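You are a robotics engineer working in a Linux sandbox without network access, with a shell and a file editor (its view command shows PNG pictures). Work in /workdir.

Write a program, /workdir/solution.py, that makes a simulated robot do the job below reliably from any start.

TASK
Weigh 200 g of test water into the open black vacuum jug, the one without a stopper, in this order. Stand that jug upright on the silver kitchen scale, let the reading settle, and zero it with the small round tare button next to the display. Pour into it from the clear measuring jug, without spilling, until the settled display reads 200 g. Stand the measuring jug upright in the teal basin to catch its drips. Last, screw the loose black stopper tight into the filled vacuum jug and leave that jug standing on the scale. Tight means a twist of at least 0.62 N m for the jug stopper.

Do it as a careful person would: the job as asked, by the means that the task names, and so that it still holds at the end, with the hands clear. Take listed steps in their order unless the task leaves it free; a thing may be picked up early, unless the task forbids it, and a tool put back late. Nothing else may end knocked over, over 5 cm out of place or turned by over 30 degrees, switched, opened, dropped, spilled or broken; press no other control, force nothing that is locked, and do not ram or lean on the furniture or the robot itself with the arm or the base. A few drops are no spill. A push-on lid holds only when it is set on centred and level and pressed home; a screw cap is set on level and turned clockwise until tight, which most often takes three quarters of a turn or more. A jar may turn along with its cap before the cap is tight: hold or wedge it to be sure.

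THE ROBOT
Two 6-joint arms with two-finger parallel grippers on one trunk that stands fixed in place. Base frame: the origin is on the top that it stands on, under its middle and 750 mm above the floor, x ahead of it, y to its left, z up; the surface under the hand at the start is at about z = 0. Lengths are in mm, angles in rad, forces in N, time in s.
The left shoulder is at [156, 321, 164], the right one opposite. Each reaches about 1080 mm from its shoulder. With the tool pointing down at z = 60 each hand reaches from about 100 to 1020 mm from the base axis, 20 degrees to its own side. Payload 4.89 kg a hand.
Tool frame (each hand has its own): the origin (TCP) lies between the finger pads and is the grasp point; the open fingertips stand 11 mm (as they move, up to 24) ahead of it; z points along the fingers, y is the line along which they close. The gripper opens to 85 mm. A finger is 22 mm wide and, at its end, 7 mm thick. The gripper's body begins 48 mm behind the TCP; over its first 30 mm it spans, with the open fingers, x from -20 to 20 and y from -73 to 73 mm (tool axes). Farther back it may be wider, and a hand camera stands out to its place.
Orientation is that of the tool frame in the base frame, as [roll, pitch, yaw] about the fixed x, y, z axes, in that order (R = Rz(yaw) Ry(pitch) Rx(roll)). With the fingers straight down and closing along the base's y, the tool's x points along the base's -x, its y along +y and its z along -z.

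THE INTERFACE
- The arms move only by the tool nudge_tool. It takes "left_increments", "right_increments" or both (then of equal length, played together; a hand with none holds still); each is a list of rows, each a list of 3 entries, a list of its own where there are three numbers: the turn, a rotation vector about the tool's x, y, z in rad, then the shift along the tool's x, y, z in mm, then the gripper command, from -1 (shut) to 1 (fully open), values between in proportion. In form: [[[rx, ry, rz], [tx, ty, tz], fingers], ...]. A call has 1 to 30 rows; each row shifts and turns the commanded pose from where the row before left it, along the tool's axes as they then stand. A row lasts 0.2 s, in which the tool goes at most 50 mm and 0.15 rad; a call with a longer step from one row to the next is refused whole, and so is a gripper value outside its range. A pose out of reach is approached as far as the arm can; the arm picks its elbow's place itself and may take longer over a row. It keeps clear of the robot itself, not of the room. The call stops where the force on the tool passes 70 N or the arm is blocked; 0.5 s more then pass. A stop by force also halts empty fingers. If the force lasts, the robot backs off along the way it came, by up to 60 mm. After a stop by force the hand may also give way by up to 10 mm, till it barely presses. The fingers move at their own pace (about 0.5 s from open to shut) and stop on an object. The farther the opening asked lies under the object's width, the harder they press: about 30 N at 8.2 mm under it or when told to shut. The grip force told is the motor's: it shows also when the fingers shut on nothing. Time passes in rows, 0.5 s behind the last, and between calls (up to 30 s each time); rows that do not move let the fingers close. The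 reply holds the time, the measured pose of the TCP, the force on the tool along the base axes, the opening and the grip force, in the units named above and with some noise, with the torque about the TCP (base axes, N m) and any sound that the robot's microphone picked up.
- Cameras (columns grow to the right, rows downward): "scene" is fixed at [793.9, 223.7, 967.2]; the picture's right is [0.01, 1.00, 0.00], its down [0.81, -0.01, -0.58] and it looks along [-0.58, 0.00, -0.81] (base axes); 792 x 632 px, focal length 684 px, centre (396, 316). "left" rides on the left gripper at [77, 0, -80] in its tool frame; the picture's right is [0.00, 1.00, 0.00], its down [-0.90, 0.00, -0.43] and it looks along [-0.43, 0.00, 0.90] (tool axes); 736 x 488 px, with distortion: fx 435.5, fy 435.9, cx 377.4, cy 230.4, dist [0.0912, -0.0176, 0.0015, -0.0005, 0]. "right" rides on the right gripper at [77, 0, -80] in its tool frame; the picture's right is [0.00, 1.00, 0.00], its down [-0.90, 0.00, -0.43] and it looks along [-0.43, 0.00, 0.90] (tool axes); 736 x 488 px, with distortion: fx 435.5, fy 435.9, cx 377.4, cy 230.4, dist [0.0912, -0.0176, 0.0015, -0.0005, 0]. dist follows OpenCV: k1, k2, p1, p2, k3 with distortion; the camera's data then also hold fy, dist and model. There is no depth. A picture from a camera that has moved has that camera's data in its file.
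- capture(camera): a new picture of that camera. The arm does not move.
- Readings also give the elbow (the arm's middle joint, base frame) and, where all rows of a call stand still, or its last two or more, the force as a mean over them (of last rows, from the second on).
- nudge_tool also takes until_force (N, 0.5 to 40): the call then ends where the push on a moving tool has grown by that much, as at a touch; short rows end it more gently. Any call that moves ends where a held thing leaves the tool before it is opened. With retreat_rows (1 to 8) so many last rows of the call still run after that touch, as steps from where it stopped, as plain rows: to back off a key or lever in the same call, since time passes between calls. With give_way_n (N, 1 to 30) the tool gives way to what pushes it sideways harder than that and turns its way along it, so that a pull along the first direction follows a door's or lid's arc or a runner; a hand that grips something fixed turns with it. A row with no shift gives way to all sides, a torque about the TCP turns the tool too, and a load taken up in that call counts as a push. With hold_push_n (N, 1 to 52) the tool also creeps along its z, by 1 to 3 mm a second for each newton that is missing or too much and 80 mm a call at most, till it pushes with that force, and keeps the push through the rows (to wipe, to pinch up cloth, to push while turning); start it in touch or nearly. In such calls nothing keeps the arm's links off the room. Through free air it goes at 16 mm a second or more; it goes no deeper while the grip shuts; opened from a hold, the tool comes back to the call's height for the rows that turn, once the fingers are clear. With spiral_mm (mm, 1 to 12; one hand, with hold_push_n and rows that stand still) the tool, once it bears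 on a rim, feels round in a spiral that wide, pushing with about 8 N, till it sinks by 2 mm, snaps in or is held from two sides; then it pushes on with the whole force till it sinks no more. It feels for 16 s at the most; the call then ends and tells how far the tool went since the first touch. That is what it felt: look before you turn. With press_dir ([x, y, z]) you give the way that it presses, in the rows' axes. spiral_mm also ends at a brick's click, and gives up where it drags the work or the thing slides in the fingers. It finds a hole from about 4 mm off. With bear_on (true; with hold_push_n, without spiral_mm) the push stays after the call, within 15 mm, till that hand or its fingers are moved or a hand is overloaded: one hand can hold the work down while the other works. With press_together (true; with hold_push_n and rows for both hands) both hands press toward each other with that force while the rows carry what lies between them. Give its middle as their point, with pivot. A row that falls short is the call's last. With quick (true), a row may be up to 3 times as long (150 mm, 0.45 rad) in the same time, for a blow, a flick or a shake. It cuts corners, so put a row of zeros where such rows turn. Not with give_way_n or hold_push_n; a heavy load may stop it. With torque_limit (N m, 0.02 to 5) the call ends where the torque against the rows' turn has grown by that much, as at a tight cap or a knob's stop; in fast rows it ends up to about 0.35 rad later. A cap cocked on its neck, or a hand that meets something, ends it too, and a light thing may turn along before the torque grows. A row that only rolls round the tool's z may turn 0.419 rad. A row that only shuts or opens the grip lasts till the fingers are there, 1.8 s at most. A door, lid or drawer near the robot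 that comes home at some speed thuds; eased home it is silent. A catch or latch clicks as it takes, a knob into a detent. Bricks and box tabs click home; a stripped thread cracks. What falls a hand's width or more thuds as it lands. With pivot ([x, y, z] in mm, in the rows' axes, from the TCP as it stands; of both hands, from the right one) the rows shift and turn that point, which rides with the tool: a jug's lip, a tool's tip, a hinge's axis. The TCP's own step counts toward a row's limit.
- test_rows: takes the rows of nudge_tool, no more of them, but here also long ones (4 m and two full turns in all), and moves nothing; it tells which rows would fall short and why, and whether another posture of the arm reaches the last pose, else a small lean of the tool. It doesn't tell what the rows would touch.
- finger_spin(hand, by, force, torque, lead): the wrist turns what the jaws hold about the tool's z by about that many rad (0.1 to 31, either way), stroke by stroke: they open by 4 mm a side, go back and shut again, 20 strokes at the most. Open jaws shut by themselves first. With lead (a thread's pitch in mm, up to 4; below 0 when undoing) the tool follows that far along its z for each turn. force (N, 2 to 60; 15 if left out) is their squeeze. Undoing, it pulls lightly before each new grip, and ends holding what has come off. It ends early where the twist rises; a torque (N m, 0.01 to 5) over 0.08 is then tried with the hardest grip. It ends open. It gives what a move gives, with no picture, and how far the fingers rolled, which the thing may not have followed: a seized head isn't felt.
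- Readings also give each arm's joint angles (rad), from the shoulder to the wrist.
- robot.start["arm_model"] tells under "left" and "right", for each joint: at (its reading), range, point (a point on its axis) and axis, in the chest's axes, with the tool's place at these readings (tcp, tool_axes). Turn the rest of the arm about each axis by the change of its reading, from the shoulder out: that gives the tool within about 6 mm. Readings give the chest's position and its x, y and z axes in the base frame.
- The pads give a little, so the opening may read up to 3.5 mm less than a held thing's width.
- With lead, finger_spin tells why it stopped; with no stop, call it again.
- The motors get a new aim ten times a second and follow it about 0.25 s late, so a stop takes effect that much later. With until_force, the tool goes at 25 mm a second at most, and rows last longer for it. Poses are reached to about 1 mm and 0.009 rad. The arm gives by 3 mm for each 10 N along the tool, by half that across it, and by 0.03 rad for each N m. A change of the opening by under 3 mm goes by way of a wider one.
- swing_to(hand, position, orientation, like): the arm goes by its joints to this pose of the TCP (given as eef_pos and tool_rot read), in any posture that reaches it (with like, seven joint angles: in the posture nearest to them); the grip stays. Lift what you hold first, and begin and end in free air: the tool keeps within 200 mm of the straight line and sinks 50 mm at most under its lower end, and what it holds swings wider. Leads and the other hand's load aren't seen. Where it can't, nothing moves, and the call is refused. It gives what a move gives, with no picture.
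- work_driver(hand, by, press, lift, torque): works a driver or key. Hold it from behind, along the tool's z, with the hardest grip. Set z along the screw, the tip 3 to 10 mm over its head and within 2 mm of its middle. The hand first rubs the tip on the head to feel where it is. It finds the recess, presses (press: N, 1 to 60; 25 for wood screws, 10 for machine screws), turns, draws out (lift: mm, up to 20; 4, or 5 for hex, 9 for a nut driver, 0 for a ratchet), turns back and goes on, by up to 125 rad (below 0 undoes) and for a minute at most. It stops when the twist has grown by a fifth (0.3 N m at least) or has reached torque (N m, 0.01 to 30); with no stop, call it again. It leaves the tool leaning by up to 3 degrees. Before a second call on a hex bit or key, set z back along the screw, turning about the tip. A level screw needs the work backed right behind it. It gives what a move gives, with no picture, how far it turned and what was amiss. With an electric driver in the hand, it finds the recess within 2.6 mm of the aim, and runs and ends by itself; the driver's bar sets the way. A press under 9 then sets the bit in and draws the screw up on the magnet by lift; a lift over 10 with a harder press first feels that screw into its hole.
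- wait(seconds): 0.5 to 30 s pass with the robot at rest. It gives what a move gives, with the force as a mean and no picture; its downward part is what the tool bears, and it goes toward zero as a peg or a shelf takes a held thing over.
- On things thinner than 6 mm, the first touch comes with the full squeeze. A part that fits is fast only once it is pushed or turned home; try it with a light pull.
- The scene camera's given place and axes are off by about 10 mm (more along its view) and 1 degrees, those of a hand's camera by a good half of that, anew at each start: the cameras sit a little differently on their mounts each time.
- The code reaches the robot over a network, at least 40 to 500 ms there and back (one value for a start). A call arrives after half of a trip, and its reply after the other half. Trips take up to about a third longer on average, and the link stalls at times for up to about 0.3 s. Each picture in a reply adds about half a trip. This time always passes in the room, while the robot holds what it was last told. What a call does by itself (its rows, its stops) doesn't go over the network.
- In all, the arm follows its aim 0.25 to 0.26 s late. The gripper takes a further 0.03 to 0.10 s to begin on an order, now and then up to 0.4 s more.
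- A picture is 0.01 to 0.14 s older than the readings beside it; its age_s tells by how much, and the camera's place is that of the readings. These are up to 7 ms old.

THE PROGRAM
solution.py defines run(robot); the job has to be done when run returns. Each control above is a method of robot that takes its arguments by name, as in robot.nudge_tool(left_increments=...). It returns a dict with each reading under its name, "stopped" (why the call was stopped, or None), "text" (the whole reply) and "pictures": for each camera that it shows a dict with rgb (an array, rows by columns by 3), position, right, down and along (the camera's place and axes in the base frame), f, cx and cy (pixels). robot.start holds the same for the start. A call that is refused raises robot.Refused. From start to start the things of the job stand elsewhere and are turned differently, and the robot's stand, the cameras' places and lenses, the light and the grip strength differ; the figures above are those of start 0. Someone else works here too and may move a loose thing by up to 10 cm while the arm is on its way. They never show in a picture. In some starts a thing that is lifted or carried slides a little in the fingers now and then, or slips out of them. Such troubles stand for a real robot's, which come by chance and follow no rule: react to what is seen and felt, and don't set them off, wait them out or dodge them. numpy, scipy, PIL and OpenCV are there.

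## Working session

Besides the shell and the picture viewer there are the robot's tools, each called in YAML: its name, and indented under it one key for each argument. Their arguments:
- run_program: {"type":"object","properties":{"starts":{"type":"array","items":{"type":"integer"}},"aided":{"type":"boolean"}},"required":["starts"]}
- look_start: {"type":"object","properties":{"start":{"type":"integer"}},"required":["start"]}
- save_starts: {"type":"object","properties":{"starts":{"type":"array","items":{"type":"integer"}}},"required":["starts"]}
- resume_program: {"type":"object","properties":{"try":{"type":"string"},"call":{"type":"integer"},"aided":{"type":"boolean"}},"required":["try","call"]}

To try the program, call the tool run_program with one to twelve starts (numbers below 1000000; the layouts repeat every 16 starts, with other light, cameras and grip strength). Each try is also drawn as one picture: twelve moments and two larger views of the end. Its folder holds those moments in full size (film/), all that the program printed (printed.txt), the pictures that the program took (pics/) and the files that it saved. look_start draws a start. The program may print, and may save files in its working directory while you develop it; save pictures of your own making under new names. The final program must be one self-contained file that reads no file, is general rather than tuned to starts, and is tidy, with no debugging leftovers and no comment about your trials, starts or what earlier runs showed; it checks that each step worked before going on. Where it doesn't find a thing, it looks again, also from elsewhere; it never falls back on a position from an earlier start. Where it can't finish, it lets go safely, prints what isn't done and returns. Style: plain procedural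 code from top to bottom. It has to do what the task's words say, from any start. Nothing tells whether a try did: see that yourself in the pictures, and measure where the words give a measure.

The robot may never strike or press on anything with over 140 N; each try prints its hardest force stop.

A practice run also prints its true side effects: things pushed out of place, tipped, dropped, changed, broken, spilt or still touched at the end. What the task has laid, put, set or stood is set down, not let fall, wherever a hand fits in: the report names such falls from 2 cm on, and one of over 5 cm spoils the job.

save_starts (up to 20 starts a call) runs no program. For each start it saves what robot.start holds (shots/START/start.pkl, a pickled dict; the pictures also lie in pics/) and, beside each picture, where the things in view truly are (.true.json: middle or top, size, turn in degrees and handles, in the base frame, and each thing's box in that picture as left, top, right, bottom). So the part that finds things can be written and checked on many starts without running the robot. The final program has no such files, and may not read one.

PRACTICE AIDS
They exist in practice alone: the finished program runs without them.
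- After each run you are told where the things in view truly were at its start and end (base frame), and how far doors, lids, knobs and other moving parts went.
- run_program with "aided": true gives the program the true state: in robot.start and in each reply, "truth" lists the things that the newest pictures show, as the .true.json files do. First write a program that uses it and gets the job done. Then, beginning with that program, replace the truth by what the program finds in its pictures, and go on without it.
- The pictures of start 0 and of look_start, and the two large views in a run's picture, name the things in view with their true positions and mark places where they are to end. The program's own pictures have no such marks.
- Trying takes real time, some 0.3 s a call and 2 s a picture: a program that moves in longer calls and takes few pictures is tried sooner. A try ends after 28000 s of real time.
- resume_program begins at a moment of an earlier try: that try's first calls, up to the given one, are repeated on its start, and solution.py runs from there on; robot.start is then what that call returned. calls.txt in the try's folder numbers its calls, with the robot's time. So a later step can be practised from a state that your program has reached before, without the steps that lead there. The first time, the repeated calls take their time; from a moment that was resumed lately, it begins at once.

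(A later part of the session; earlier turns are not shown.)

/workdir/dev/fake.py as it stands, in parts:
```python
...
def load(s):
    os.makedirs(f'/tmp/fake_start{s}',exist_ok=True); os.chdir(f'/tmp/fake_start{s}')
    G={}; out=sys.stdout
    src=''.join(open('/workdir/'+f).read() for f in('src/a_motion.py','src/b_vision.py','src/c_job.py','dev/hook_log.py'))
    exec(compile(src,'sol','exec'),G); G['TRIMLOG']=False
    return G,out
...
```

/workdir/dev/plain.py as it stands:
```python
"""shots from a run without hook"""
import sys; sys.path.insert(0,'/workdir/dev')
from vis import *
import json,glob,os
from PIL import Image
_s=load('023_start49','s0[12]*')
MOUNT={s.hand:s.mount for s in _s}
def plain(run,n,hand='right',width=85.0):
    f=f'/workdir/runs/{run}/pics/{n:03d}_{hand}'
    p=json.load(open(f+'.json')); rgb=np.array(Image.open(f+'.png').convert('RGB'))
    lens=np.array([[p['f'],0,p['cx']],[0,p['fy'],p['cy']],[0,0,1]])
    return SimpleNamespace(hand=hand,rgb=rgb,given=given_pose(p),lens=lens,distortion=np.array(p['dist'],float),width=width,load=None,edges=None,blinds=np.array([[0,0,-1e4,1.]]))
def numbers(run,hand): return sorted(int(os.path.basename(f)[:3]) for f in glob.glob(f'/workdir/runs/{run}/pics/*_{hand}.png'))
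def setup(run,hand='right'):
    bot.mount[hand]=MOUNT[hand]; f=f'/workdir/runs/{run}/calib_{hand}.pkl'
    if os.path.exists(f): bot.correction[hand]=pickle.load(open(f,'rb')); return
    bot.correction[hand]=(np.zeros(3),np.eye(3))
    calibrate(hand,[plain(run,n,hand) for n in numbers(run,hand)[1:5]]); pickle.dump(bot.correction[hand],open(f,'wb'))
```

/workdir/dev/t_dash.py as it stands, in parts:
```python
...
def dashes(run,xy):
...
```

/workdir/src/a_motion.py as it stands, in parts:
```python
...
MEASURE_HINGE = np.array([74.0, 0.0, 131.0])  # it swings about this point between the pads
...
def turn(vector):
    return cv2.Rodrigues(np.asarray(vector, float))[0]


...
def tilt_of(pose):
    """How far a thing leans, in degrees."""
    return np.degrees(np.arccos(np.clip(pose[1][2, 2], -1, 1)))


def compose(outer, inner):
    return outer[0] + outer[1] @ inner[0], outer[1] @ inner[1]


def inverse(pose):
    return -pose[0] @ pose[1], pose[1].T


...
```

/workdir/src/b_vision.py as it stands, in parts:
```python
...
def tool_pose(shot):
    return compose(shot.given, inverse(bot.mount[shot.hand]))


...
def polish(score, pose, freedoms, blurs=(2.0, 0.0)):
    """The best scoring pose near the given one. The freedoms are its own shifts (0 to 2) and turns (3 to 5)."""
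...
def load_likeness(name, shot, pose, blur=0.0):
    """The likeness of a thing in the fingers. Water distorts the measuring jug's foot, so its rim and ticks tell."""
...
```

```bash
cd /workdir/dev; cat > t_creep.py <<'E'
"""per dash: sag of the measuring jug by a 1-DOF fit about the hinge, against the 4-DOF fit"""
from t_dash import *
from t_swing import fit as widefit, nominal
B={'033_start138':(173,80),'033_start147':(107,-2),'032_start133':(173,17),'032_start128':(173,125),'032_start129':(109,148),'032_start126':(145,-102),'032_start132':(116,148),'032_start136':(133,-2),
 '033_start137':(173,110),'033_start140':(99,148),'033_start143':(78,148),'033_start146':(173,-32)}
def swung(pose,a,H=MEASURE_HINGE):
    R=turn([0,a,0]); return compose(pose,(H-R@H,R))
def one(s,pose):
    tool=tool_pose(s); A=radians(np.arange(-1.5,1.51,.05))
    sc=np.array([load_likeness('measure',s,compose(tool,swung(pose,a)),1.0)[0] for a in A])
    w=np.maximum(sc-0.9*sc.max(),0); a=w@A/w.sum()
    return a,load_likeness('measure',s,compose(tool,swung(pose,a)),0.0)[1]
def four(s,pose):
    tool=tool_pose(s)
    def score(sl,blur=0.0): return load_likeness('measure',s,compose(compose(tool,sl),pose),blur)
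    b=polish(score,(np.zeros(3),np.eye(3)),[0,1,2,4]); return compose(b,pose),score(b)[1]
if __name__=='__main__':
  for run in sys.argv[1:]:
    run=[k for k in B if k.endswith(run)][0]
    R=dashes(run,B[run]); setup(run,'right'); print(run,flush=True)
    for r in R: r[4].width=21.
    b,q,P=widefit(R[0][4]); pose=p4=compose(b,nominal); out=[]; tot=0
    for n,c,t,g,s in R:
        a,q=one(s,pose); pose=swung(pose,a); tot+=np.degrees(a); p4,q4=four(s,p4); T=tool_pose(s)
        print('  pic',n,t,'g',g,'step %.2f sum %.2f q %.2f'%(np.degrees(a),tot,q),'| tool %.2f real %.2f real4 %.2f q4 %.2f'%(tilt_of(compose(T,nominal)),tilt_of(compose(T,pose)),tilt_of(compose(T,p4)),q4),'TCP in jug',inverse(p4)[0],flush=True)
        out.append((n,t,g,tot,tilt_of(compose(T,nominal)),tilt_of(compose(T,pose))))
    pickle.dump(out,open(f'/workdir/runs/{run}/creep.pkl','wb'))
E
(timeout 560 python3 t_creep.py 138 147 133 126 132 136 > /tmp/c1.txt 2>&1 &  timeout 560 python3 t_creep.py 128 129 137 140 143 146 > /tmp/c2.txt 2>&1; wait); cat /tmp/c1.txt
```

```text
033_start138
  pic 260 368.8 g 178 step -0.01 sum -0.01 q 0.59 | tool 63.19 real 63.07 real4 62.82 q4 0.59 TCP in jug [ 79.59   1.42 125.52]
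  pic 272 379.9 g 185 step -0.01 sum -0.02 q 0.59 | tool 58.78 real 58.67 real4 58.19 q4 0.58 TCP in jug [ 79.56   1.17 125.48]
  pic 290 399.3 g 196 step 0.01 sum -0.01 q 0.59 | tool 58.91 real 58.78 real4 58.23 q4 0.58 TCP in jug [ 79.43   1.29 125.84]
  pic 297 409.9 g 196 step 0.01 sum -0.00 q 0.59 | tool 59.14 real 59.01 real4 58.63 q4 0.59 TCP in jug [ 79.73   1.53 125.97]
  pic 305 421.4 g 197 step 0.01 sum 0.01 q 0.59 | tool 59.19 real 59.05 real4 58.98 q4 0.59 TCP in jug [ 79.73   1.63 125.61]
  pic 312 432.2 g 198 step 0.01 sum 0.02 q 0.59 | tool 59.21 real 59.06 real4 58.82 q4 0.58 TCP in jug [ 79.87   1.52 125.74]
  pic 320 442.9 g 199 step 0.00 sum 0.02 q 0.59 | tool 59.04 real 58.88 real4 58.35 q4 0.58 TCP in jug [ 79.71   1.57 126.29]
  pic 327 453.3 g 199 step 0.01 sum 0.03 q 0.59 | tool 58.78 real 58.61 real4 58.67 q4 0.59 TCP in jug [ 79.75   1.45 125.08]
  pic 334 463.3 g 199 step 0.00 sum 0.04 q 0.59 | tool 59.17 real 59.00 real4 59.00 q4 0.59 TCP in jug [ 79.73   1.34 124.99]
  pic 342 473.5 g 199 step 0.01 sum 0.05 q 0.59 | tool 58.81 real 58.63 real4 58.60 q4 0.59 TCP in jug [ 79.76   1.37 125.08]
033_start147
  pic 364 542.9 g 173 step 0.01 sum 0.01 q 0.59 | tool 56.87 real 61.24 real4 61.13 q4 0.59 TCP in jug [ 80.45  -0.   127.55]
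  pic 371 549.7 g 175 step -0.00 sum 0.01 q 0.58 | tool 57.18 real 61.55 real4 61.60 q4 0.58 TCP in jug [ 80.4    0.08 127.28]
  pic 382 559.5 g 189 step 0.00 sum 0.02 q 0.59 | tool 58.07 real 62.44 real4 62.30 q4 0.59 TCP in jug [ 80.49  -0.03 127.5 ]
  pic 402 577.0 g 196 step 0.00 sum 0.02 q 0.59 | tool 53.34 real 57.71 real4 57.67 q4 0.59 TCP in jug [ 80.41   0.22 127.73]
  pic 409 587.7 g 197 step 0.01 sum 0.03 q 0.58 | tool 53.40 real 57.75 real4 57.66 q4 0.59 TCP in jug [ 80.4    0.26 127.87]
  pic 416 598.7 g 197 step 0.01 sum 0.04 q 0.58 | tool 53.70 real 58.04 real4 57.98 q4 0.59 TCP in jug [ 80.35   0.21 127.74]
  pic 424 609.2 g 198 step 0.00 sum 0.04 q 0.59 | tool 53.51 real 57.85 real4 57.63 q4 0.59 TCP in jug [ 80.39   0.03 127.75]
  pic 431 619.6 g 198 step 0.03 sum 0.07 q 0.59 | tool 53.50 real 57.82 real4 57.87 q4 0.59 TCP in jug [ 80.31   0.22 127.52]
  pic 438 629.9 g 198 step 0.12 sum 0.19 q 0.58 | tool 53.66 real 57.85 real4 57.85 q4 0.58 TCP in jug [ 80.39   0.25 127.75]
  pic 446 641.0 g 199 step 0.08 sum 0.26 q 0.58 | tool 53.54 real 57.66 real4 57.44 q4 0.60 TCP in jug [ 80.24   0.07 127.79]
  pic 453 651.5 g 199 step 0.10 sum 0.36 q 0.58 | tool 53.63 real 57.65 real4 57.33 q4 0.60 TCP in jug [ 80.23   0.11 128.08]
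  pic 460 662.0 g 199 step 0.07 sum 0.43 q 0.58 | tool 53.67 real 57.62 real4 57.29 q4 0.61 TCP in jug [ 80.16   0.16 128.18]
  pic 468 672.8 g 199 step 0.15 sum 0.58 q 0.57 | tool 53.45 real 57.26 real4 56.73 q4 0.60 TCP in jug [ 80.06   0.04 128.27]
  pic 475 683.4 g 199 step 1.49 sum 2.06 q 0.16 | tool 53.57 real 55.89 real4 53.01 q4 0.59 TCP in jug [ 81.23   0.23 130.54]
  pic 483 694.2 g 199 step -1.40 sum 0.67 q 0.11 | tool 58.27 real 61.99 real4 56.43 q4 0.55 TCP in jug [ 82.21   0.28 129.16]
  pic 491 702.7 g 199 step -1.44 sum -0.77 q 0.16 | tool 61.17 real 66.33 real4 59.12 q4 0.55 TCP in jug [ 82.63   0.35 129.99]
  pic 499 710.5 g 199 step -1.19 sum -1.96 q 0.22 | tool 61.30 real 67.64 real4 59.26 q4 0.55 TCP in jug [ 82.75   0.5  130.34]
  pic 506 718.5 g 199 step -0.18 sum -2.14 q 0.22 | tool 61.03 real 67.55 real4 58.92 q4 0.55 TCP in jug [ 82.85   0.37 130.34]
  pic 513 726.3 g 199 step -0.05 sum -2.19 q 0.21 | tool 61.23 real 67.80 real4 59.05 q4 0.55 TCP in jug [ 82.94   0.5  130.82]
  pic 520 734.2 g 199 step -0.02 sum -2.21 q 0.22 | tool 61.10 real 67.69 real4 58.78 q4 0.56 TCP in jug [ 82.75   0.58 131.2 ]
  pic 527 742.2 g 199 step -0.03 sum -2.23 q 0.21 | tool 61.14 real 67.76 real4 58.75 q4 0.56 TCP in jug [ 82.42   0.58 131.24]
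  pic 535 750.2 g 199 step -0.03 sum -2.26 q 0.21 | tool 61.36 real 68.00 real4 58.80 q4 0.56 TCP in jug [ 82.39   0.56 131.66]
  pic 542 758.9 g 199 step -0.04 sum -2.30 q 0.20 | tool 61.34 real 68.02 real4 58.30 q4 0.57 TCP in jug [ 82.23   0.21 131.92]
  pic 549 767.7 g 199 step -0.02 sum -2.32 q 0.19 | tool 61.28 real 67.99 real4 58.26 q4 0.57 TCP in jug [ 82.12  -0.05 131.25]
  pic 556 777.1 g 199 step 0.03 sum -2.30 q 0.19 | tool 61.28 real 67.96 real4 58.46 q4 0.57 TCP in jug [ 82.17   0.39 131.82]
  pic 564 786.3 g 199 step -0.01 sum -2.30 q 0.18 | tool 61.36 real 68.05 real4 58.64 q4 0.56 TCP in jug [ 82.18   0.52 131.93]
  pic 571 796.2 g 199 step -0.06 sum -2.36 q 0.18 | tool 61.23 real 67.98 real4 58.00 q4 0.57 TCP in jug [ 82.2    0.73 133.31]
  pic 578 806.0 g 199 step 0.02 sum -2.35 q 0.18 | tool 61.32 real 68.05 real4 58.06 q4 0.56 TCP in jug [ 82.05   0.48 132.86]
  pic 585 815.9 g 199 step -0.07 sum -2.42 q 0.18 | tool 61.33 real 68.13 real4 57.95 q4 0.57 TCP in jug [ 81.96   0.38 132.87]
032_start133
  pic 264 358.1 g 164 step 0.01 sum 0.01 q 0.59 | tool 57.34 real 61.83 real4 61.78 q4 0.59 TCP in jug [ 80.44   1.03 127.12]
  pic 274 365.2 g 180 step 0.02 sum 0.03 q 0.59 | tool 58.16 real 62.63 real4 62.37 q4 0.59 TCP in jug [ 80.41   0.93 127.25]
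  pic 289 377.4 g 192 step 0.02 sum 0.05 q 0.60 | tool 53.86 real 58.31 real4 58.22 q4 0.60 TCP in jug [ 80.52   1.21 127.55]
  pic 295 384.6 g 192 step 0.13 sum 0.17 q 0.58 | tool 58.82 real 63.14 real4 62.94 q4 0.58 TCP in jug [ 80.48   1.04 127.36]
  pic 312 398.4 g 196 step 0.11 sum 0.28 q 0.60 | tool 54.30 real 58.52 real4 58.76 q4 0.61 TCP in jug [ 80.75   1.37 127.35]
  pic 320 408.2 g 196 step 0.15 sum 0.43 q 0.60 | tool 54.21 real 58.28 real4 58.46 q4 0.60 TCP in jug [ 80.59   1.27 127.23]
  pic 327 418.5 g 196 step 1.35 sum 1.78 q 0.09 | tool 54.11 real 56.83 real4 54.60 q4 0.43 TCP in jug [ 83.16  -1.58 137.54]
  pic 336 429.3 g 196 step 1.49 sum 3.26 q 0.07 | tool 58.77 real 60.00 real4 58.90 q4 0.42 TCP in jug [ 82.48  -1.73 137.68]
  pic 343 438.4 g 196 step 1.38 sum 4.64 q 0.39 | tool 58.71 real 58.56 real4 58.71 q4 0.42 TCP in jug [ 82.23  -1.55 138.21]
  pic 350 447.3 g 196 step 0.19 sum 4.83 q 0.40 | tool 58.71 real 58.37 real4 58.62 q4 0.42 TCP in jug [ 82.26  -1.63 138.31]
  pic 358 456.6 g 196 step -0.01 sum 4.83 q 0.40 | tool 58.73 real 58.40 real4 58.63 q4 0.41 TCP in jug [ 82.34  -1.71 138.17]
  pic 365 466.5 g 196 step -0.01 sum 4.82 q 0.40 | tool 58.48 real 58.15 real4 58.40 q4 0.41 TCP in jug [ 82.03  -1.65 138.11]
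  pic 372 476.4 g 196 step 0.01 sum 4.83 q 0.40 | tool 58.70 real 58.37 real4 58.60 q4 0.42 TCP in jug [ 82.32  -1.64 138.27]
  pic 380 486.4 g 196 step -0.00 sum 4.83 q 0.41 | tool 58.76 real 58.43 real4 58.79 q4 0.41 TCP in jug [ 82.34  -1.53 138.27]
032_start126
  pic 296 412.9 g 174 step -0.01 sum -0.01 q 0.58 | tool 62.79 real 61.79 real4 61.78 q4 0.58 TCP in jug [ 79.51   1.24 126.61]
  pic 307 422.7 g 185 step 0.02 sum 0.01 q 0.57 | tool 63.40 real 62.38 real4 62.49 q4 0.58 TCP in jug [ 79.69   1.28 126.46]
  pic 313 427.8 g 184 step 0.00 sum 0.01 q 0.57 | tool 63.76 real 62.73 real4 63.05 q4 0.57 TCP in jug [ 79.91   1.45 126.53]
  pic 324 439.0 g 192 step 0.04 sum 0.06 q 0.57 | tool 59.57 real 58.50 real4 58.26 q4 0.56 TCP in jug [ 79.26   0.96 126.47]
  pic 329 446.6 g 192 step 0.02 sum 0.07 q 0.57 | tool 64.50 real 63.41 real4 63.14 q4 0.57 TCP in jug [ 79.42   1.13 126.84]
  pic 341 457.8 g 198 step 0.03 sum 0.10 q 0.57 | tool 59.68 real 58.57 real4 58.41 q4 0.58 TCP in jug [ 79.55   1.32 127.03]
  pic 348 468.0 g 198 step 0.03 sum 0.13 q 0.57 | tool 59.63 real 58.48 real4 58.51 q4 0.58 TCP in jug [ 79.62   1.31 126.71]
  pic 356 478.2 g 198 step 0.01 sum 0.14 q 0.57 | tool 59.57 real 58.41 real4 58.66 q4 0.57 TCP in jug [ 79.72   1.39 126.48]
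  pic 363 488.8 g 198 step 0.02 sum 0.16 q 0.58 | tool 59.73 real 58.55 real4 58.70 q4 0.58 TCP in jug [ 79.67   1.4  126.73]
  pic 371 499.3 g 199 step 0.02 sum 0.18 q 0.58 | tool 59.62 real 58.42 real4 58.49 q4 0.58 TCP in jug [ 79.58   1.33 126.62]
  pic 378 509.6 g 199 step 0.03 sum 0.21 q 0.58 | tool 59.73 real 58.50 real4 58.49 q4 0.58 TCP in jug [ 79.47   1.38 126.86]
  pic 385 519.5 g 199 step 0.02 sum 0.23 q 0.58 | tool 59.68 real 58.44 real4 58.46 q4 0.58 TCP in jug [ 79.6    1.35 126.81]
032_start132
  pic 268 389.1 g 167 step -0.01 sum -0.01 q 0.59 | tool 62.10 real 61.55 real4 61.31 q4 0.59 TCP in jug [ 78.68   0.23 122.55]
  pic 280 401.1 g 181 step 0.03 sum 0.02 q 0.59 | tool 58.42 real 57.85 real4 57.67 q4 0.60 TCP in jug [ 78.74   0.24 122.41]
  pic 296 419.5 g 194 step -0.00 sum 0.02 q 0.60 | tool 58.64 real 58.07 real4 57.83 q4 0.60 TCP in jug [ 78.82   0.29 122.59]
  pic 303 431.2 g 194 step 0.00 sum 0.02 q 0.60 | tool 58.71 real 58.14 real4 57.88 q4 0.61 TCP in jug [ 78.81   0.27 122.63]
  pic 311 442.9 g 196 step -0.00 sum 0.01 q 0.60 | tool 58.62 real 58.05 real4 57.69 q4 0.60 TCP in jug [ 78.78   0.31 122.89]
  pic 318 454.6 g 196 step 0.00 sum 0.02 q 0.61 | tool 58.76 real 58.19 real4 57.71 q4 0.61 TCP in jug [ 78.78   0.31 123.14]
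  pic 326 466.6 g 198 step 0.01 sum 0.03 q 0.60 | tool 58.51 real 57.93 real4 57.38 q4 0.60 TCP in jug [ 78.85   0.29 123.25]
  pic 333 477.6 g 199 step 0.00 sum 0.03 q 0.60 | tool 58.49 real 57.90 real4 57.34 q4 0.60 TCP in jug [ 78.77   0.27 123.24]
  pic 341 488.3 g 199 step 0.00 sum 0.03 q 0.61 | tool 58.63 real 58.04 real4 57.59 q4 0.61 TCP in jug [ 78.89   0.35 123.26]
  pic 348 498.8 g 199 step 0.01 sum 0.04 q 0.61 | tool 58.68 real 58.09 real4 57.63 q4 0.61 TCP in jug [ 78.74   0.29 123.08]
032_start136
  pic 313 419.5 g 186 step -0.01 sum -0.01 q 0.60 | tool 63.23 real 62.93 real4 62.92 q4 0.60 TCP in jug [ 80.55   1.43 126.51]
  pic 318 424.5 g 190 step 0.01 sum -0.00 q 0.60 | tool 63.21 real 62.90 real4 62.95 q4 0.60 TCP in jug [ 80.59   1.47 126.54]
  pic 323 429.2 g 186 step 0.01 sum 0.01 q 0.59 | tool 63.74 real 63.42 real4 63.45 q4 0.59 TCP in jug [ 80.43   1.48 126.5 ]
  pic 328 433.7 g 190 step 0.00 sum 0.01 q 0.59 | tool 64.06 real 63.74 real4 63.72 q4 0.59 TCP in jug [ 80.49   1.47 126.57]
  pic 340 444.7 g 199 step 0.01 sum 0.02 q 0.59 | tool 59.55 real 59.22 real4 59.17 q4 0.59 TCP in jug [ 80.49   1.45 126.57]
  pic 347 454.1 g 199 step 0.01 sum 0.03 q 0.60 | tool 59.60 real 59.26 real4 58.92 q4 0.60 TCP in jug [ 80.28   1.09 126.32]
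  pic 355 463.6 g 199 step 0.01 sum 0.04 q 0.59 | tool 59.48 real 59.13 real4 58.83 q4 0.60 TCP in jug [ 80.23   1.12 126.29]
  pic 362 473.4 g 199 step 0.01 sum 0.05 q 0.59 | tool 59.62 real 59.26 real4 58.12 q4 0.59 TCP in jug [ 79.35   0.02 125.31]
  pic 369 482.9 g 199 step 0.01 sum 0.05 q 0.59 | tool 59.32 real 58.95 real4 57.60 q4 0.59 TCP in jug [ 79.21  -0.19 125.27]
```

```bash
cd /workdir/dev; cut -c1-112 /tmp/c2.txt | awk '{ if ($1=="pic") print $2,$3,"g",$5,"step",$7,"sum",$9,"q",$11,"tool",$14,"real4",$18,$20; else print }'
sed -i "s/^ '033_start137'/ '026_start112':(173,125),'026_start114':(173,-32),'026_start115':(107,-2),'026_start119':(173,-25),'026_start123':(109,-2),'026_start125':(124,-52),'033_start137'/" t_creep.py
(timeout 560 python3 t_creep.py 112 114 115 > /tmp/c3.txt 2>&1 &  timeout 560 python3 t_creep.py 119 123 125 > /tmp/c4.txt 2>&1; wait); cat /tmp/c3.txt /tmp/c4.txt | awk '{ if ($1=="pic") print $2,$3,"g",$5,"step",$7,"sum",$9,"q",$11,"tool",$14,"real4",$18,$20; else print }'; grep -n "^def dose" -A22 solution_026.py
```

```text
032_start128
261 344.4 g 171 step -0.01 sum -0.01 q 0.60 tool 63.00 real4 62.30 0.60
283 362.3 g 191 step 0.03 sum 0.02 q 0.60 tool 59.04 real4 58.32 0.61
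288 369.3 g 191 step 0.01 sum 0.03 q 0.59 tool 63.86 real4 63.06 0.59
306 383.9 g 194 step 0.01 sum 0.03 q 0.60 tool 59.30 real4 58.56 0.60
313 394.6 g 195 step -0.01 sum 0.03 q 0.60 tool 59.26 real4 58.47 0.61
321 405.9 g 196 step 0.01 sum 0.04 q 0.60 tool 59.37 real4 58.58 0.61
328 416.7 g 197 step 0.05 sum 0.09 q 0.60 tool 59.17 real4 58.33 0.61
336 426.9 g 197 step 0.08 sum 0.16 q 0.59 tool 59.51 real4 58.70 0.60
343 438.1 g 197 step 1.49 sum 1.65 q 0.08 tool 59.37 real4 54.55 0.58
352 449.1 g 197 step 1.39 sum 3.04 q 0.46 tool 62.87 real4 58.11 0.57
359 458.8 g 197 step 0.22 sum 3.26 q 0.48 tool 63.24 real4 58.19 0.57
366 468.4 g 197 step 0.01 sum 3.27 q 0.47 tool 63.02 real4 58.16 0.57
374 478.5 g 197 step 0.01 sum 3.28 q 0.48 tool 63.09 real4 58.53 0.57
381 488.9 g 198 step 0.01 sum 3.29 q 0.47 tool 63.16 real4 58.37 0.57
388 498.7 g 198 step 1.48 sum 4.76 q 0.09 tool 62.93 real4 55.14 0.52
397 508.7 g 198 step 1.40 sum 6.17 q 0.32 tool 66.67 real4 58.67 0.51
404 517.2 g 198 step 0.26 sum 6.43 q 0.34 tool 66.73 real4 58.57 0.51
411 526.0 g 198 step 1.43 sum 7.86 q 0.16 tool 67.02 real4 56.65 0.48
420 534.6 g 198 step 0.77 sum 8.63 q 0.21 tool 69.88 real4 59.21 0.47
427 550.2 g 198 step -0.01 sum 8.62 q 0.21 tool 69.55 real4 57.74 0.49
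435 565.0 g 198 step 0.02 sum 8.64 q 0.20 tool 69.61 real4 57.77 0.48
442 580.9 g 198 step 0.03 sum 8.67 q 0.21 tool 69.69 real4 57.78 0.49
450 597.5 g 198 step -0.01 sum 8.66 q 0.20 tool 69.74 real4 58.01 0.48
457 614.1 g 198 step 0.02 sum 8.69 q 0.21 tool 69.62 real4 58.05 0.48
465 631.8 g 198 step 0.02 sum 8.70 q 0.20 tool 69.65 real4 58.01 0.48
472 649.6 g 198 step 0.01 sum 8.71 q 0.21 tool 69.85 real4 58.19 0.48
480 665.0 g 198 step 0.02 sum 8.73 q 0.21 tool 69.47 real4 58.00 0.48
487 681.7 g 198 step 0.01 sum 8.74 q 0.21 tool 69.84 real4 58.21 0.49
495 699.2 g 198 step 0.02 sum 8.77 q 0.21 tool 69.53 real4 57.75 0.48
032_start129
264 411.2 g 162 step 0.02 sum 0.02 q 0.59 tool 62.43 real4 60.92 0.59
276 424.1 g 184 step 0.21 sum 0.23 q 0.58 tool 63.66 real4 61.67 0.59
281 430.3 g 184 step 0.11 sum 0.34 q 0.58 tool 64.02 real4 62.21 0.58
289 438.7 g 190 step 0.14 sum 0.48 q 0.57 tool 64.62 real4 62.59 0.58
306 458.7 g 196 step 0.27 sum 0.75 q 0.56 tool 59.85 real4 57.47 0.59
314 471.5 g 196 step 0.17 sum 0.92 q 0.56 tool 59.89 real4 57.27 0.59
321 484.6 g 196 step 0.13 sum 1.06 q 0.55 tool 60.06 real4 57.27 0.58
329 497.9 g 196 step 0.15 sum 1.20 q 0.55 tool 59.70 real4 56.78 0.58
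336 511.1 g 196 step 0.13 sum 1.33 q 0.53 tool 60.04 real4 56.74 0.58
344 524.6 g 196 step 0.18 sum 1.51 q 0.53 tool 59.87 real4 56.23 0.58
352 538.4 g 197 step 0.17 sum 1.68 q 0.53 tool 62.71 real4 59.01 0.58
360 550.7 g 198 step 0.11 sum 1.79 q 0.53 tool 62.59 real4 58.56 0.58
367 562.1 g 198 step 0.11 sum 1.90 q 0.53 tool 62.51 real4 58.37 0.58
374 573.8 g 198 step 0.11 sum 2.02 q 0.52 tool 62.61 real4 58.22 0.58
382 586.1 g 198 step 0.17 sum 2.18 q 0.51 tool 62.52 real4 57.83 0.58
389 598.0 g 198 step 0.14 sum 2.33 q 0.51 tool 62.46 real4 57.47 0.58
396 610.3 g 198 step 0.17 sum 2.49 q 0.50 tool 62.55 real4 57.54 0.58
404 623.1 g 199 step 0.14 sum 2.64 q 0.50 tool 62.59 real4 57.46 0.58
411 635.7 g 199 step 0.14 sum 2.77 q 0.49 tool 62.40 real4 57.15 0.58
418 647.7 g 199 step 0.11 sum 2.89 q 0.49 tool 62.51 real4 57.12 0.58
426 659.7 g 199 step 0.13 sum 3.01 q 0.49 tool 62.52 real4 56.87 0.58
433 671.6 g 199 step 0.13 sum 3.15 q 0.49 tool 62.53 real4 56.49 0.57
441 684.2 g 199 step 0.12 sum 3.27 q 0.47 tool 65.32 real4 59.08 0.56
449 695.9 g 199 step 0.12 sum 3.39 q 0.47 tool 65.40 real4 58.74 0.56
456 706.3 g 199 step 0.11 sum 3.50 q 0.47 tool 65.14 real4 58.53 0.56
463 717.6 g 199 step 0.11 sum 3.62 q 0.47 tool 65.13 real4 58.28 0.56
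471 728.3 g 199 step 0.12 sum 3.74 q 0.46 tool 65.38 real4 58.44 0.56
478 739.6 g 199 step 0.12 sum 3.86 q 0.45 tool 65.17 real4 57.90 0.56
485 750.9 g 199 step 0.10 sum 3.96 q 0.45 tool 65.36 real4 57.93 0.56
033_start137
278 386.1 g 183 step 0.01 sum 0.01 q 0.60 tool 62.01 real4 62.67 0.60
283 390.6 g 182 step 0.00 sum 0.01 q 0.60 tool 62.36 real4 61.53 0.60
297 403.2 g 192 step 0.01 sum 0.02 q 0.61 tool 58.15 real4 57.27 0.58
315 421.5 g 195 step 0.01 sum 0.03 q 0.60 tool 58.15 real4 57.20 0.59
322 432.6 g 195 step -0.00 sum 0.02 q 0.61 tool 58.18 real4 57.19 0.59
330 444.1 g 196 step -0.00 sum 0.02 q 0.61 tool 58.09 real4 57.03 0.59
337 455.2 g 198 step -0.01 sum 0.02 q 0.61 tool 58.00 real4 56.85 0.59
345 465.6 g 198 step 0.01 sum 0.02 q 0.60 tool 58.14 real4 56.97 0.59
352 476.0 g 199 step 0.01 sum 0.03 q 0.60 tool 58.10 real4 56.74 0.59
359 485.7 g 199 step 0.00 sum 0.04 q 0.60 tool 58.14 real4 56.77 0.59
367 495.5 g 199 step 0.01 sum 0.05 q 0.61 tool 58.14 real4 56.52 0.60
033_start140
277 459.0 g 172 step 0.01 sum 0.01 q 0.59 tool 57.46 real4 61.33 0.59
291 474.7 g 190 step -0.03 sum -0.02 q 0.59 tool 58.34 real4 62.05 0.59
305 492.0 g 193 step 0.00 sum -0.02 q 0.59 tool 53.67 real4 57.50 0.60
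312 505.9 g 194 step 0.01 sum -0.01 q 0.59 tool 53.85 real4 57.35 0.60
320 519.8 g 194 step 0.02 sum 0.01 q 0.60 tool 53.48 real4 57.16 0.60
327 533.8 g 195 step 0.03 sum 0.03 q 0.59 tool 53.59 real4 57.11 0.60
335 547.9 g 196 step 0.01 sum 0.05 q 0.59 tool 53.71 real4 57.13 0.60
342 561.9 g 198 step 0.02 sum 0.07 q 0.59 tool 53.59 real4 57.13 0.60
350 575.6 g 198 step 0.01 sum 0.08 q 0.58 tool 53.71 real4 56.85 0.61
357 588.7 g 199 step 0.02 sum 0.10 q 0.59 tool 53.56 real4 56.55 0.60
033_start143
271 375.3 g 178 step -0.00 sum -0.00 q 0.55 tool 63.30 real4 61.28 0.55
295 394.9 g 193 step 0.06 sum 0.05 q 0.58 tool 58.87 real4 56.96 0.59
303 405.7 g 193 step 0.01 sum 0.07 q 0.58 tool 59.01 real4 57.08 0.58
310 416.8 g 193 step 0.04 sum 0.11 q 0.58 tool 58.86 real4 56.76 0.58
318 428.3 g 193 step 0.04 sum 0.15 q 0.59 tool 58.79 real4 56.70 0.59
325 440.0 g 195 step 0.04 sum 0.20 q 0.58 tool 58.81 real4 56.99 0.58
333 451.6 g 197 step 0.04 sum 0.24 q 0.59 tool 58.83 real4 57.02 0.59
340 462.6 g 197 step 0.05 sum 0.28 q 0.59 tool 58.83 real4 56.81 0.59
348 473.4 g 198 step 0.04 sum 0.33 q 0.59 tool 58.88 real4 56.68 0.59
355 483.9 g 198 step 0.05 sum 0.38 q 0.59 tool 58.92 real4 56.38 0.59
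362 494.8 g 198 step 0.05 sum 0.44 q 0.59 tool 58.77 real4 56.16 0.59
370 505.7 g 199 step 0.05 sum 0.49 q 0.58 tool 58.86 real4 56.37 0.58
377 516.6 g 199 step 0.06 sum 0.54 q 0.59 tool 58.81 real4 56.29 0.59
384 527.2 g 199 step 0.05 sum 0.60 q 0.58 tool 59.06 real4 56.35 0.58
392 537.5 g 199 step 0.05 sum 0.65 q 0.58 tool 58.89 real4 56.30 0.58
033_start146
307 444.4 g 170 step 0.05 sum 0.05 q 0.55 tool 62.41 real4 61.39 0.55
322 459.3 g 187 step 0.01 sum 0.06 q 0.54 tool 63.16 real4 61.85 0.55
328 464.8 g 189 step 0.01 sum 0.07 q 0.55 tool 63.51 real4 61.88 0.55
345 482.8 g 195 step 0.11 sum 0.18 q 0.56 tool 58.93 real4 57.19 0.57
353 494.6 g 195 step 0.09 sum 0.27 q 0.56 tool 58.91 real4 57.02 0.57
360 507.0 g 195 step 0.09 sum 0.36 q 0.56 tool 59.08 real4 56.98 0.58
368 519.2 g 195 step 0.07 sum 0.43 q 0.56 tool 58.99 real4 56.80 0.58
375 531.7 g 196 step 0.06 sum 0.49 q 0.55 tool 58.90 real4 56.61 0.57
383 544.1 g 196 step 0.07 sum 0.57 q 0.55 tool 58.95 real4 56.40 0.59
390 556.7 g 198 step 0.08 sum 0.65 q 0.55 tool 58.98 real4 56.40 0.58
397 568.3 g 198 step 0.08 sum 0.73 q 0.54 tool 58.87 real4 56.08 0.59
405 580.9 g 198 step 0.11 sum 0.84 q 0.54 tool 58.80 real4 55.74 0.58
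412 593.0 g 198 step 0.11 sum 0.96 q 0.54 tool 58.93 real4 55.53 0.58
419 604.7 g 199 step 0.14 sum 1.09 q 0.54 tool 59.04 real4 55.51 0.58
427 616.2 g 199 step 0.12 sum 1.21 q 0.53 tool 59.06 real4 55.37 0.57
434 628.2 g 199 step 0.12 sum 1.33 q 0.53 tool 58.97 real4 55.10 0.57
442 640.1 g 199 step 0.11 sum 1.44 q 0.51 tool 61.74 real4 57.82 0.56
450 650.3 g 199 step 0.08 sum 1.52 q 0.51 tool 61.52 real4 57.30 0.57
457 661.2 g 199 step 0.09 sum 1.62 q 0.52 tool 61.69 real4 57.33 0.56
464 672.5 g 199 step 0.10 sum 1.72 q 0.52 tool 61.65 real4 57.05 0.56
026_start112
291 365.3 g 190 step 0.04 sum 0.04 q 0.60 tool 61.74 real4 62.13 0.60
305 376.4 g 190 step 0.00 sum 0.04 q 0.60 tool 56.86 real4 57.16 0.60
310 383.2 g 190 step -0.01 sum 0.03 q 0.59 tool 62.21 real4 62.54 0.59
315 387.5 g 190 step 0.02 sum 0.05 q 0.59 tool 62.21 real4 62.60 0.59
329 398.5 g 199 step 0.03 sum 0.07 q 0.59 tool 57.53 real4 57.87 0.60
336 407.4 g 199 step -0.01 sum 0.06 q 0.59 tool 57.75 real4 57.85 0.60
344 416.9 g 199 step 0.00 sum 0.07 q 0.58 tool 57.53 real4 57.53 0.60
351 426.5 g 199 step 0.00 sum 0.07 q 0.59 tool 57.70 real4 57.59 0.61
026_start114
387 566.0 g 179 step 0.03 sum 0.03 q 0.60 tool 59.36 real4 61.05 0.60
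398 575.5 g 191 step -0.01 sum 0.02 q 0.59 tool 60.04 real4 61.87 0.60
408 583.5 g 192 step 0.01 sum 0.03 q 0.59 tool 60.50 real4 62.20 0.60
421 595.8 g 193 step 0.02 sum 0.05 q 0.60 tool 55.51 real4 57.22 0.62
428 606.9 g 193 step -0.02 sum 0.04 q 0.59 tool 55.78 real4 57.44 0.62
436 618.2 g 193 step -0.01 sum 0.03 q 0.59 tool 55.56 real4 57.14 0.62
443 629.5 g 193 step -0.02 sum 0.00 q 0.58 tool 55.86 real4 57.45 0.62
450 641.1 g 195 step -0.02 sum -0.01 q 0.58 tool 55.73 real4 57.29 0.62
458 652.9 g 197 step -0.00 sum -0.02 q 0.58 tool 55.69 real4 56.86 0.62
465 663.6 g 198 step -0.01 sum -0.03 q 0.57 tool 55.54 real4 56.77 0.62
472 674.9 g 198 step -0.04 sum -0.06 q 0.57 tool 55.73 real4 56.80 0.62
480 686.1 g 198 step -0.02 sum -0.08 q 0.56 tool 55.84 real4 56.53 0.62
487 697.6 g 199 step -0.02 sum -0.11 q 0.54 tool 55.60 real4 56.36 0.62
494 707.9 g 199 step -0.03 sum -0.14 q 0.52 tool 55.55 real4 56.01 0.62
026_start115
293 375.5 g 178 step 0.02 sum 0.02 q 0.59 tool 63.43 real4 61.95 0.59
300 380.4 g 183 step 0.02 sum 0.03 q 0.58 tool 64.04 real4 62.64 0.58
311 387.8 g 191 step 0.04 sum 0.07 q 0.57 tool 64.38 real4 62.80 0.58
329 400.0 g 194 step 0.05 sum 0.12 q 0.60 tool 59.67 real4 57.87 0.60
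336 409.4 g 194 step 0.08 sum 0.20 q 0.59 tool 59.83 real4 57.79 0.61
344 419.3 g 194 step 0.13 sum 0.33 q 0.59 tool 59.65 real4 57.19 0.60
351 429.1 g 195 step 0.11 sum 0.44 q 0.58 tool 59.78 real4 57.02 0.60
359 439.2 g 195 step 0.07 sum 0.50 q 0.59 tool 59.84 real4 57.04 0.60
366 449.6 g 195 step 0.09 sum 0.59 q 0.58 tool 59.70 real4 57.05 0.60
373 459.7 g 196 step 0.10 sum 0.70 q 0.58 tool 59.94 real4 57.26 0.60
381 469.6 g 197 step 0.08 sum 0.78 q 0.57 tool 59.71 real4 56.85 0.60
388 479.6 g 197 step 0.08 sum 0.87 q 0.57 tool 59.41 real4 56.52 0.60
395 489.6 g 198 step 0.09 sum 0.96 q 0.57 tool 59.71 real4 56.76 0.59
403 500.0 g 198 step 0.10 sum 1.06 q 0.57 tool 59.76 real4 56.61 0.59
410 509.9 g 199 step 0.08 sum 1.14 q 0.56 tool 59.87 real4 56.58 0.59
417 519.5 g 199 step 0.09 sum 1.23 q 0.56 tool 59.67 real4 56.13 0.60
026_start119
299 459.9 g 162 step 0.01 sum 0.01 q 0.60 tool 62.61 real4 62.01 0.60
309 470.6 g 178 step 0.04 sum 0.05 q 0.59 tool 63.32 real4 62.70 0.59
318 480.6 g 186 step 0.05 sum 0.10 q 0.58 tool 63.88 real4 63.13 0.58
334 496.9 g 192 step 0.04 sum 0.14 q 0.58 tool 64.43 real4 63.62 0.58
339 503.1 g 192 step 0.02 sum 0.16 q 0.58 tool 64.43 real4 63.57 0.58
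355 520.2 g 197 step 0.06 sum 0.22 q 0.59 tool 60.20 real4 59.24 0.59
362 531.8 g 197 step 0.04 sum 0.27 q 0.58 tool 60.06 real4 58.88 0.59
370 544.2 g 197 step 0.06 sum 0.33 q 0.58 tool 59.86 real4 58.57 0.59
377 556.5 g 197 step 0.03 sum 0.36 q 0.58 tool 60.14 real4 58.71 0.59
384 568.4 g 198 step 0.06 sum 0.42 q 0.57 tool 59.83 real4 58.25 0.59
392 580.1 g 198 step 0.04 sum 0.46 q 0.57 tool 60.02 real4 58.21 0.59
399 592.6 g 199 step 0.04 sum 0.50 q 0.57 tool 60.13 real4 58.12 0.59
406 605.2 g 199 step 0.05 sum 0.54 q 0.57 tool 59.84 real4 57.75 0.59
414 616.9 g 199 step 0.04 sum 0.58 q 0.56 tool 59.97 real4 57.73 0.58
026_start123
301 384.2 g 184 step -0.02 sum -0.02 q 0.59 tool 63.47 real4 61.64 0.59
321 398.1 g 190 step 0.10 sum 0.09 q 0.57 tool 58.80 real4 56.73 0.58
326 404.4 g 190 step 0.03 sum 0.11 q 0.58 tool 63.67 real4 61.65 0.58
332 408.4 g 190 step 0.04 sum 0.15 q 0.58 tool 64.22 real4 62.33 0.58
341 414.4 g 192 step 0.04 sum 0.19 q 0.56 tool 64.64 real4 62.79 0.57
354 424.5 g 193 step 0.09 sum 0.28 q 0.57 tool 59.72 real4 57.93 0.58
362 434.3 g 193 step 0.14 sum 0.42 q 0.56 tool 59.78 real4 57.99 0.57
369 444.5 g 195 step 0.07 sum 0.49 q 0.57 tool 59.61 real4 57.54 0.58
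377 454.5 g 196 step 0.09 sum 0.58 q 0.55 tool 59.83 real4 57.21 0.58
384 463.8 g 196 step 0.17 sum 0.75 q 0.55 tool 59.85 real4 56.81 0.58
391 473.9 g 197 step 1.49 sum 2.23 q 0.05 tool 59.89 real4 51.97 0.44
400 483.6 g 197 step 1.49 sum 3.72 q 0.16 tool 65.82 real4 58.69 0.43
407 491.5 g 197 step 1.22 sum 4.94 q 0.45 tool 65.80 real4 58.37 0.40
414 499.7 g 197 step 0.01 sum 4.95 q 0.45 tool 65.74 real4 58.47 0.43
422 508.4 g 197 step -0.03 sum 4.93 q 0.45 tool 65.91 real4 58.47 0.42
429 517.5 g 197 step -0.01 sum 4.92 q 0.45 tool 65.89 real4 58.41 0.42
436 526.6 g 198 step -0.00 sum 4.92 q 0.45 tool 66.05 real4 58.61 0.42
444 535.2 g 198 step -0.01 sum 4.91 q 0.46 tool 66.00 real4 58.52 0.42
026_start125
298 399.9 g 177 step 0.01 sum 0.01 q 0.57 tool 63.03 real4 61.50 0.57
309 408.1 g 187 step 0.06 sum 0.07 q 0.56 tool 63.70 real4 62.13 0.56
315 412.2 g 190 step 0.03 sum 0.10 q 0.56 tool 64.01 real4 62.39 0.57
332 425.9 g 193 step 0.09 sum 0.20 q 0.56 tool 59.35 real4 57.35 0.57
340 436.4 g 193 step 0.07 sum 0.27 q 0.56 tool 59.31 real4 57.26 0.57
347 447.4 g 193 step 0.07 sum 0.34 q 0.56 tool 59.15 real4 57.30 0.57
355 457.9 g 193 step 0.12 sum 0.46 q 0.56 tool 59.28 real4 57.13 0.57
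362 468.8 g 194 step 0.06 sum 0.52 q 0.56 tool 59.43 real4 57.45 0.57
369 479.6 g 194 step 0.06 sum 0.58 q 0.55 tool 59.46 real4 57.40 0.56
377 490.5 g 195 step 0.07 sum 0.65 q 0.55 tool 59.50 real4 57.58 0.56
384 501.0 g 196 step 0.09 sum 0.74 q 0.55 tool 59.29 real4 56.78 0.56
391 512.0 g 197 step 0.07 sum 0.81 q 0.55 tool 59.44 real4 56.93 0.57
399 522.7 g 198 step 0.07 sum 0.88 q 0.55 tool 59.27 real4 56.33 0.57
406 533.1 g 198 step 0.08 sum 0.96 q 0.54 tool 59.36 real4 56.31 0.57
413 543.5 g 199 step 0.07 sum 1.03 q 0.53 tool 59.33 real4 56.25 0.57
421 553.6 g 199 step 1.49 sum 2.51 q 0.12 tool 59.19 real4 53.51 0.55
429 564.0 g 199 step 1.36 sum 3.88 q 0.44 tool 63.79 real4 58.02 0.54
436 573.0 g 199 step 0.09 sum 3.97 q 0.47 tool 63.98 real4 58.06 0.55
444 582.0 g 199 step -0.05 sum 3.91 q 0.49 tool 63.92 real4 57.11 0.56
451 591.0 g 199 step -0.03 sum 3.88 q 0.50 tool 63.91 real4 57.18 0.56
458 600.3 g 199 step -0.05 sum 3.83 q 0.51 tool 64.01 real4 57.27 0.55
1424:def dose():
1425-    """Pour most of the water in a stream and the rest in dashes, after each of which the display settles."""
1426-    missing, dry_dashes = TARGET_GRAMS - settled_grams(), 0
1427-    for _ in range(60):
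1428-        if missing <= 0:
1429-            return
1430-        if bot.brink > STEEPEST_TILT:
1431-            break
1432-        if missing > LAST_GRAMS:
1433-            stream(missing)
1434-            bot.brink -= 0.2
1435-            tip_to(bot.brink - 5)
1436-        else:
1437-            re_aim()
1438-            tip_to(bot.brink, back_after=missing + 1)
1439-        before, missing = missing, TARGET_GRAMS - settled_grams()
1440-        dry_dashes = 0 if missing < before else dry_dashes + 1
1441-        if before - missing < before / 3:
1442-            bot.brink += min(0.2 + 0.05 * dry_dashes, 0.7)
1443-    raise Setback(f"the display does not rise above {TARGET_GRAMS - missing} g")
1444-
1445-
1446-def pour():
```

```bash
cd /workdir/dev; sed -n 385,401p ../src/b_vision.py; grep -n "^def sample" -A10 ../src/b_vision.py; grep -n "^def correlation" -A6 ../src/b_vision.py;  grep -n "^def edges_along" -B22 -A22 ../src/b_vision.py; grep -n "TICK" ../src/a_motion.py
cat > t_cache.py <<'E'
from t_creep import *
for run in list(B)[int(sys.argv[1])::2]:
    R=pickle.load(open(f'/workdir/runs/{run}/creep.pkl','rb')); setup(run,'right')
    s=plain(run,R[0][0],'right',21.); b,q,P=widefit(s); pickle.dump(compose(b,nominal),open(f'/workdir/runs/{run}/hold0.pkl','wb'))
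E
(python3 t_cache.py 0 & python3 t_cache.py 1; wait)
```

```text
        raise Setback(f"the {WORDS[name]} is no longer where it was")
    change = bot.places[name] - before
    if np.linalg.norm(change[:2]) > tolerance or abs(wrap(change[3])) > radians(1.5 * tolerance):
        raise Setback(f"the {WORDS[name]} has been moved")
    return bot.places[name]


@cache
def tick_pattern():
    """A patch of the measuring jug's wall, and where the red ticks lie on it."""
    height, angle = np.mgrid[60:130:0.5, -120:-91:0.5]
    radius = np.interp(height, *np.transpose(OUTLINE["measure"])[::-1])
    ink = sum((np.abs(height - z) < 0.8) & (first < angle) & (angle < last) for z, first, last in TICKS)
    wall = np.stack([radius * cos(radians(angle)), radius * sin(radians(angle)), height], axis=-1)
    return wall, ink[5:-5].astype(np.float32)


56:def sample(shot, image, points):
57-    """What an image, the size of the picture, holds at a grid of points; zero outside."""
58-    column, row, inside = project(shot, points)
59-    return cv2.remap(image, np.where(inside, column, -9).astype(np.float32), row.astype(np.float32), cv2.INTER_LINEAR)
60-
61-
62-def correlation(image, pattern):
63-    return cv2.matchTemplate(image, pattern, cv2.TM_CCOEFF_NORMED)
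64-
65-
66-def bench_grid(step):
62:def correlation(image, pattern):
63-    return cv2.matchTemplate(image, pattern, cv2.TM_CCOEFF_NORMED)
64-
65-
66-def bench_grid(step):
67-    x, y = np.meshgrid(np.arange(*BENCH[0], step), np.arange(*BENCH[1], step), indexing="ij")
68-    return np.stack([x, y, np.zeros(x.shape)], axis=-1)
148-
149-def blurred(field, sigma):
150-    pair = np.ascontiguousarray(field, np.complex64).view(np.float32).reshape(*field.shape, 2)
151-    return cv2.GaussianBlur(pair, (0, 0), sigma).view(np.complex64)[..., 0]
152-
153-
154-def hidden_by_hand(shot):
155-    """Where the fingers, and a black thing between them, hide the view."""
156-    half, tip = shot.width / 2, fingertip(shot.width)
157-    boxes = [((-12, half - 1, -30), (12, half + 10, tip + 1)), ((-14, half + 1, -55), (15, half + 22, tip - 30)),
158-             ((-20, 0, -70), (20, 75, -42))]
159-    solids = [block(*box) * (1, side, 1) for box in boxes for side in (-1, 1)]
160-    if shot.load and shot.load.name != "measure":
161-        body = np.vstack([ring(radius + 2, height, 12) for radius, height in OUTLINE[shot.load.name]])
162-        solids.append(carried(shot.load.pose, body))
163-    mask = np.zeros(shot.rgb.shape[:2], np.uint8)
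164-    for solid in solids:
165-        column, row, _ = project(shot, carried(tool_pose(shot), solid))
166-        cv2.fillConvexPoly(mask, cv2.convexHull(np.c_[column, row].astype(np.int32)), 1)
167-    return mask > 0
168-
169-
170:def edges_along(shot, points, tangents, blur):
171-    """The edges at points of a picture, turned so that those along the tangents are real and positive.
172-
173-    The blur is in mm at the points. Points out of view give NaN.
174-    """
175-    if shot.edges is None:
176-        shot.edges, shot.hidden = {0: edge_field(shot.rgb)}, hidden_by_hand(shot)
177-        shot.edges[0][shot.hidden] = 0
178-    level = int(round(blur * shot.lens[0, 0] / np.abs(camera(shot)[0][2] - points[..., 2]).mean()))
179-    if level not in shot.edges:
180-        shot.edges[level] = blurred(shot.edges[0], level)
181-    column, row, inside = project(shot, points)
182-    ahead = project(shot, points + tangents)
183-    way = ahead[0] - column + 1j * (ahead[1] - row)
184-    pair = cv2.remap(shot.edges[level][..., None].view(np.float32), np.atleast_2d(column).astype(np.float32),
185-                     np.atleast_2d(row).astype(np.float32), cv2.INTER_LINEAR)
186-    along = pair.view(np.complex64).reshape(way.shape) * np.conj(way / (np.abs(way) + 1e-9)) ** 2
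187-    inside &= ~shot.hidden[np.where(inside, row, 0).astype(int), np.where(inside, column, 0).astype(int)]
188-    return np.where(inside, along, np.nan)
189-
190-
191-def with_tangents(line):
192-    tangents = np.gradient(line, axis=0)
85:TICKS = [(67.7, -110.5, -93), (81.5, -110.5, -100.5), (95.2, -110.5, -93), (108.7, -110.5, -100.5), (122, -110.5, -93)]
```

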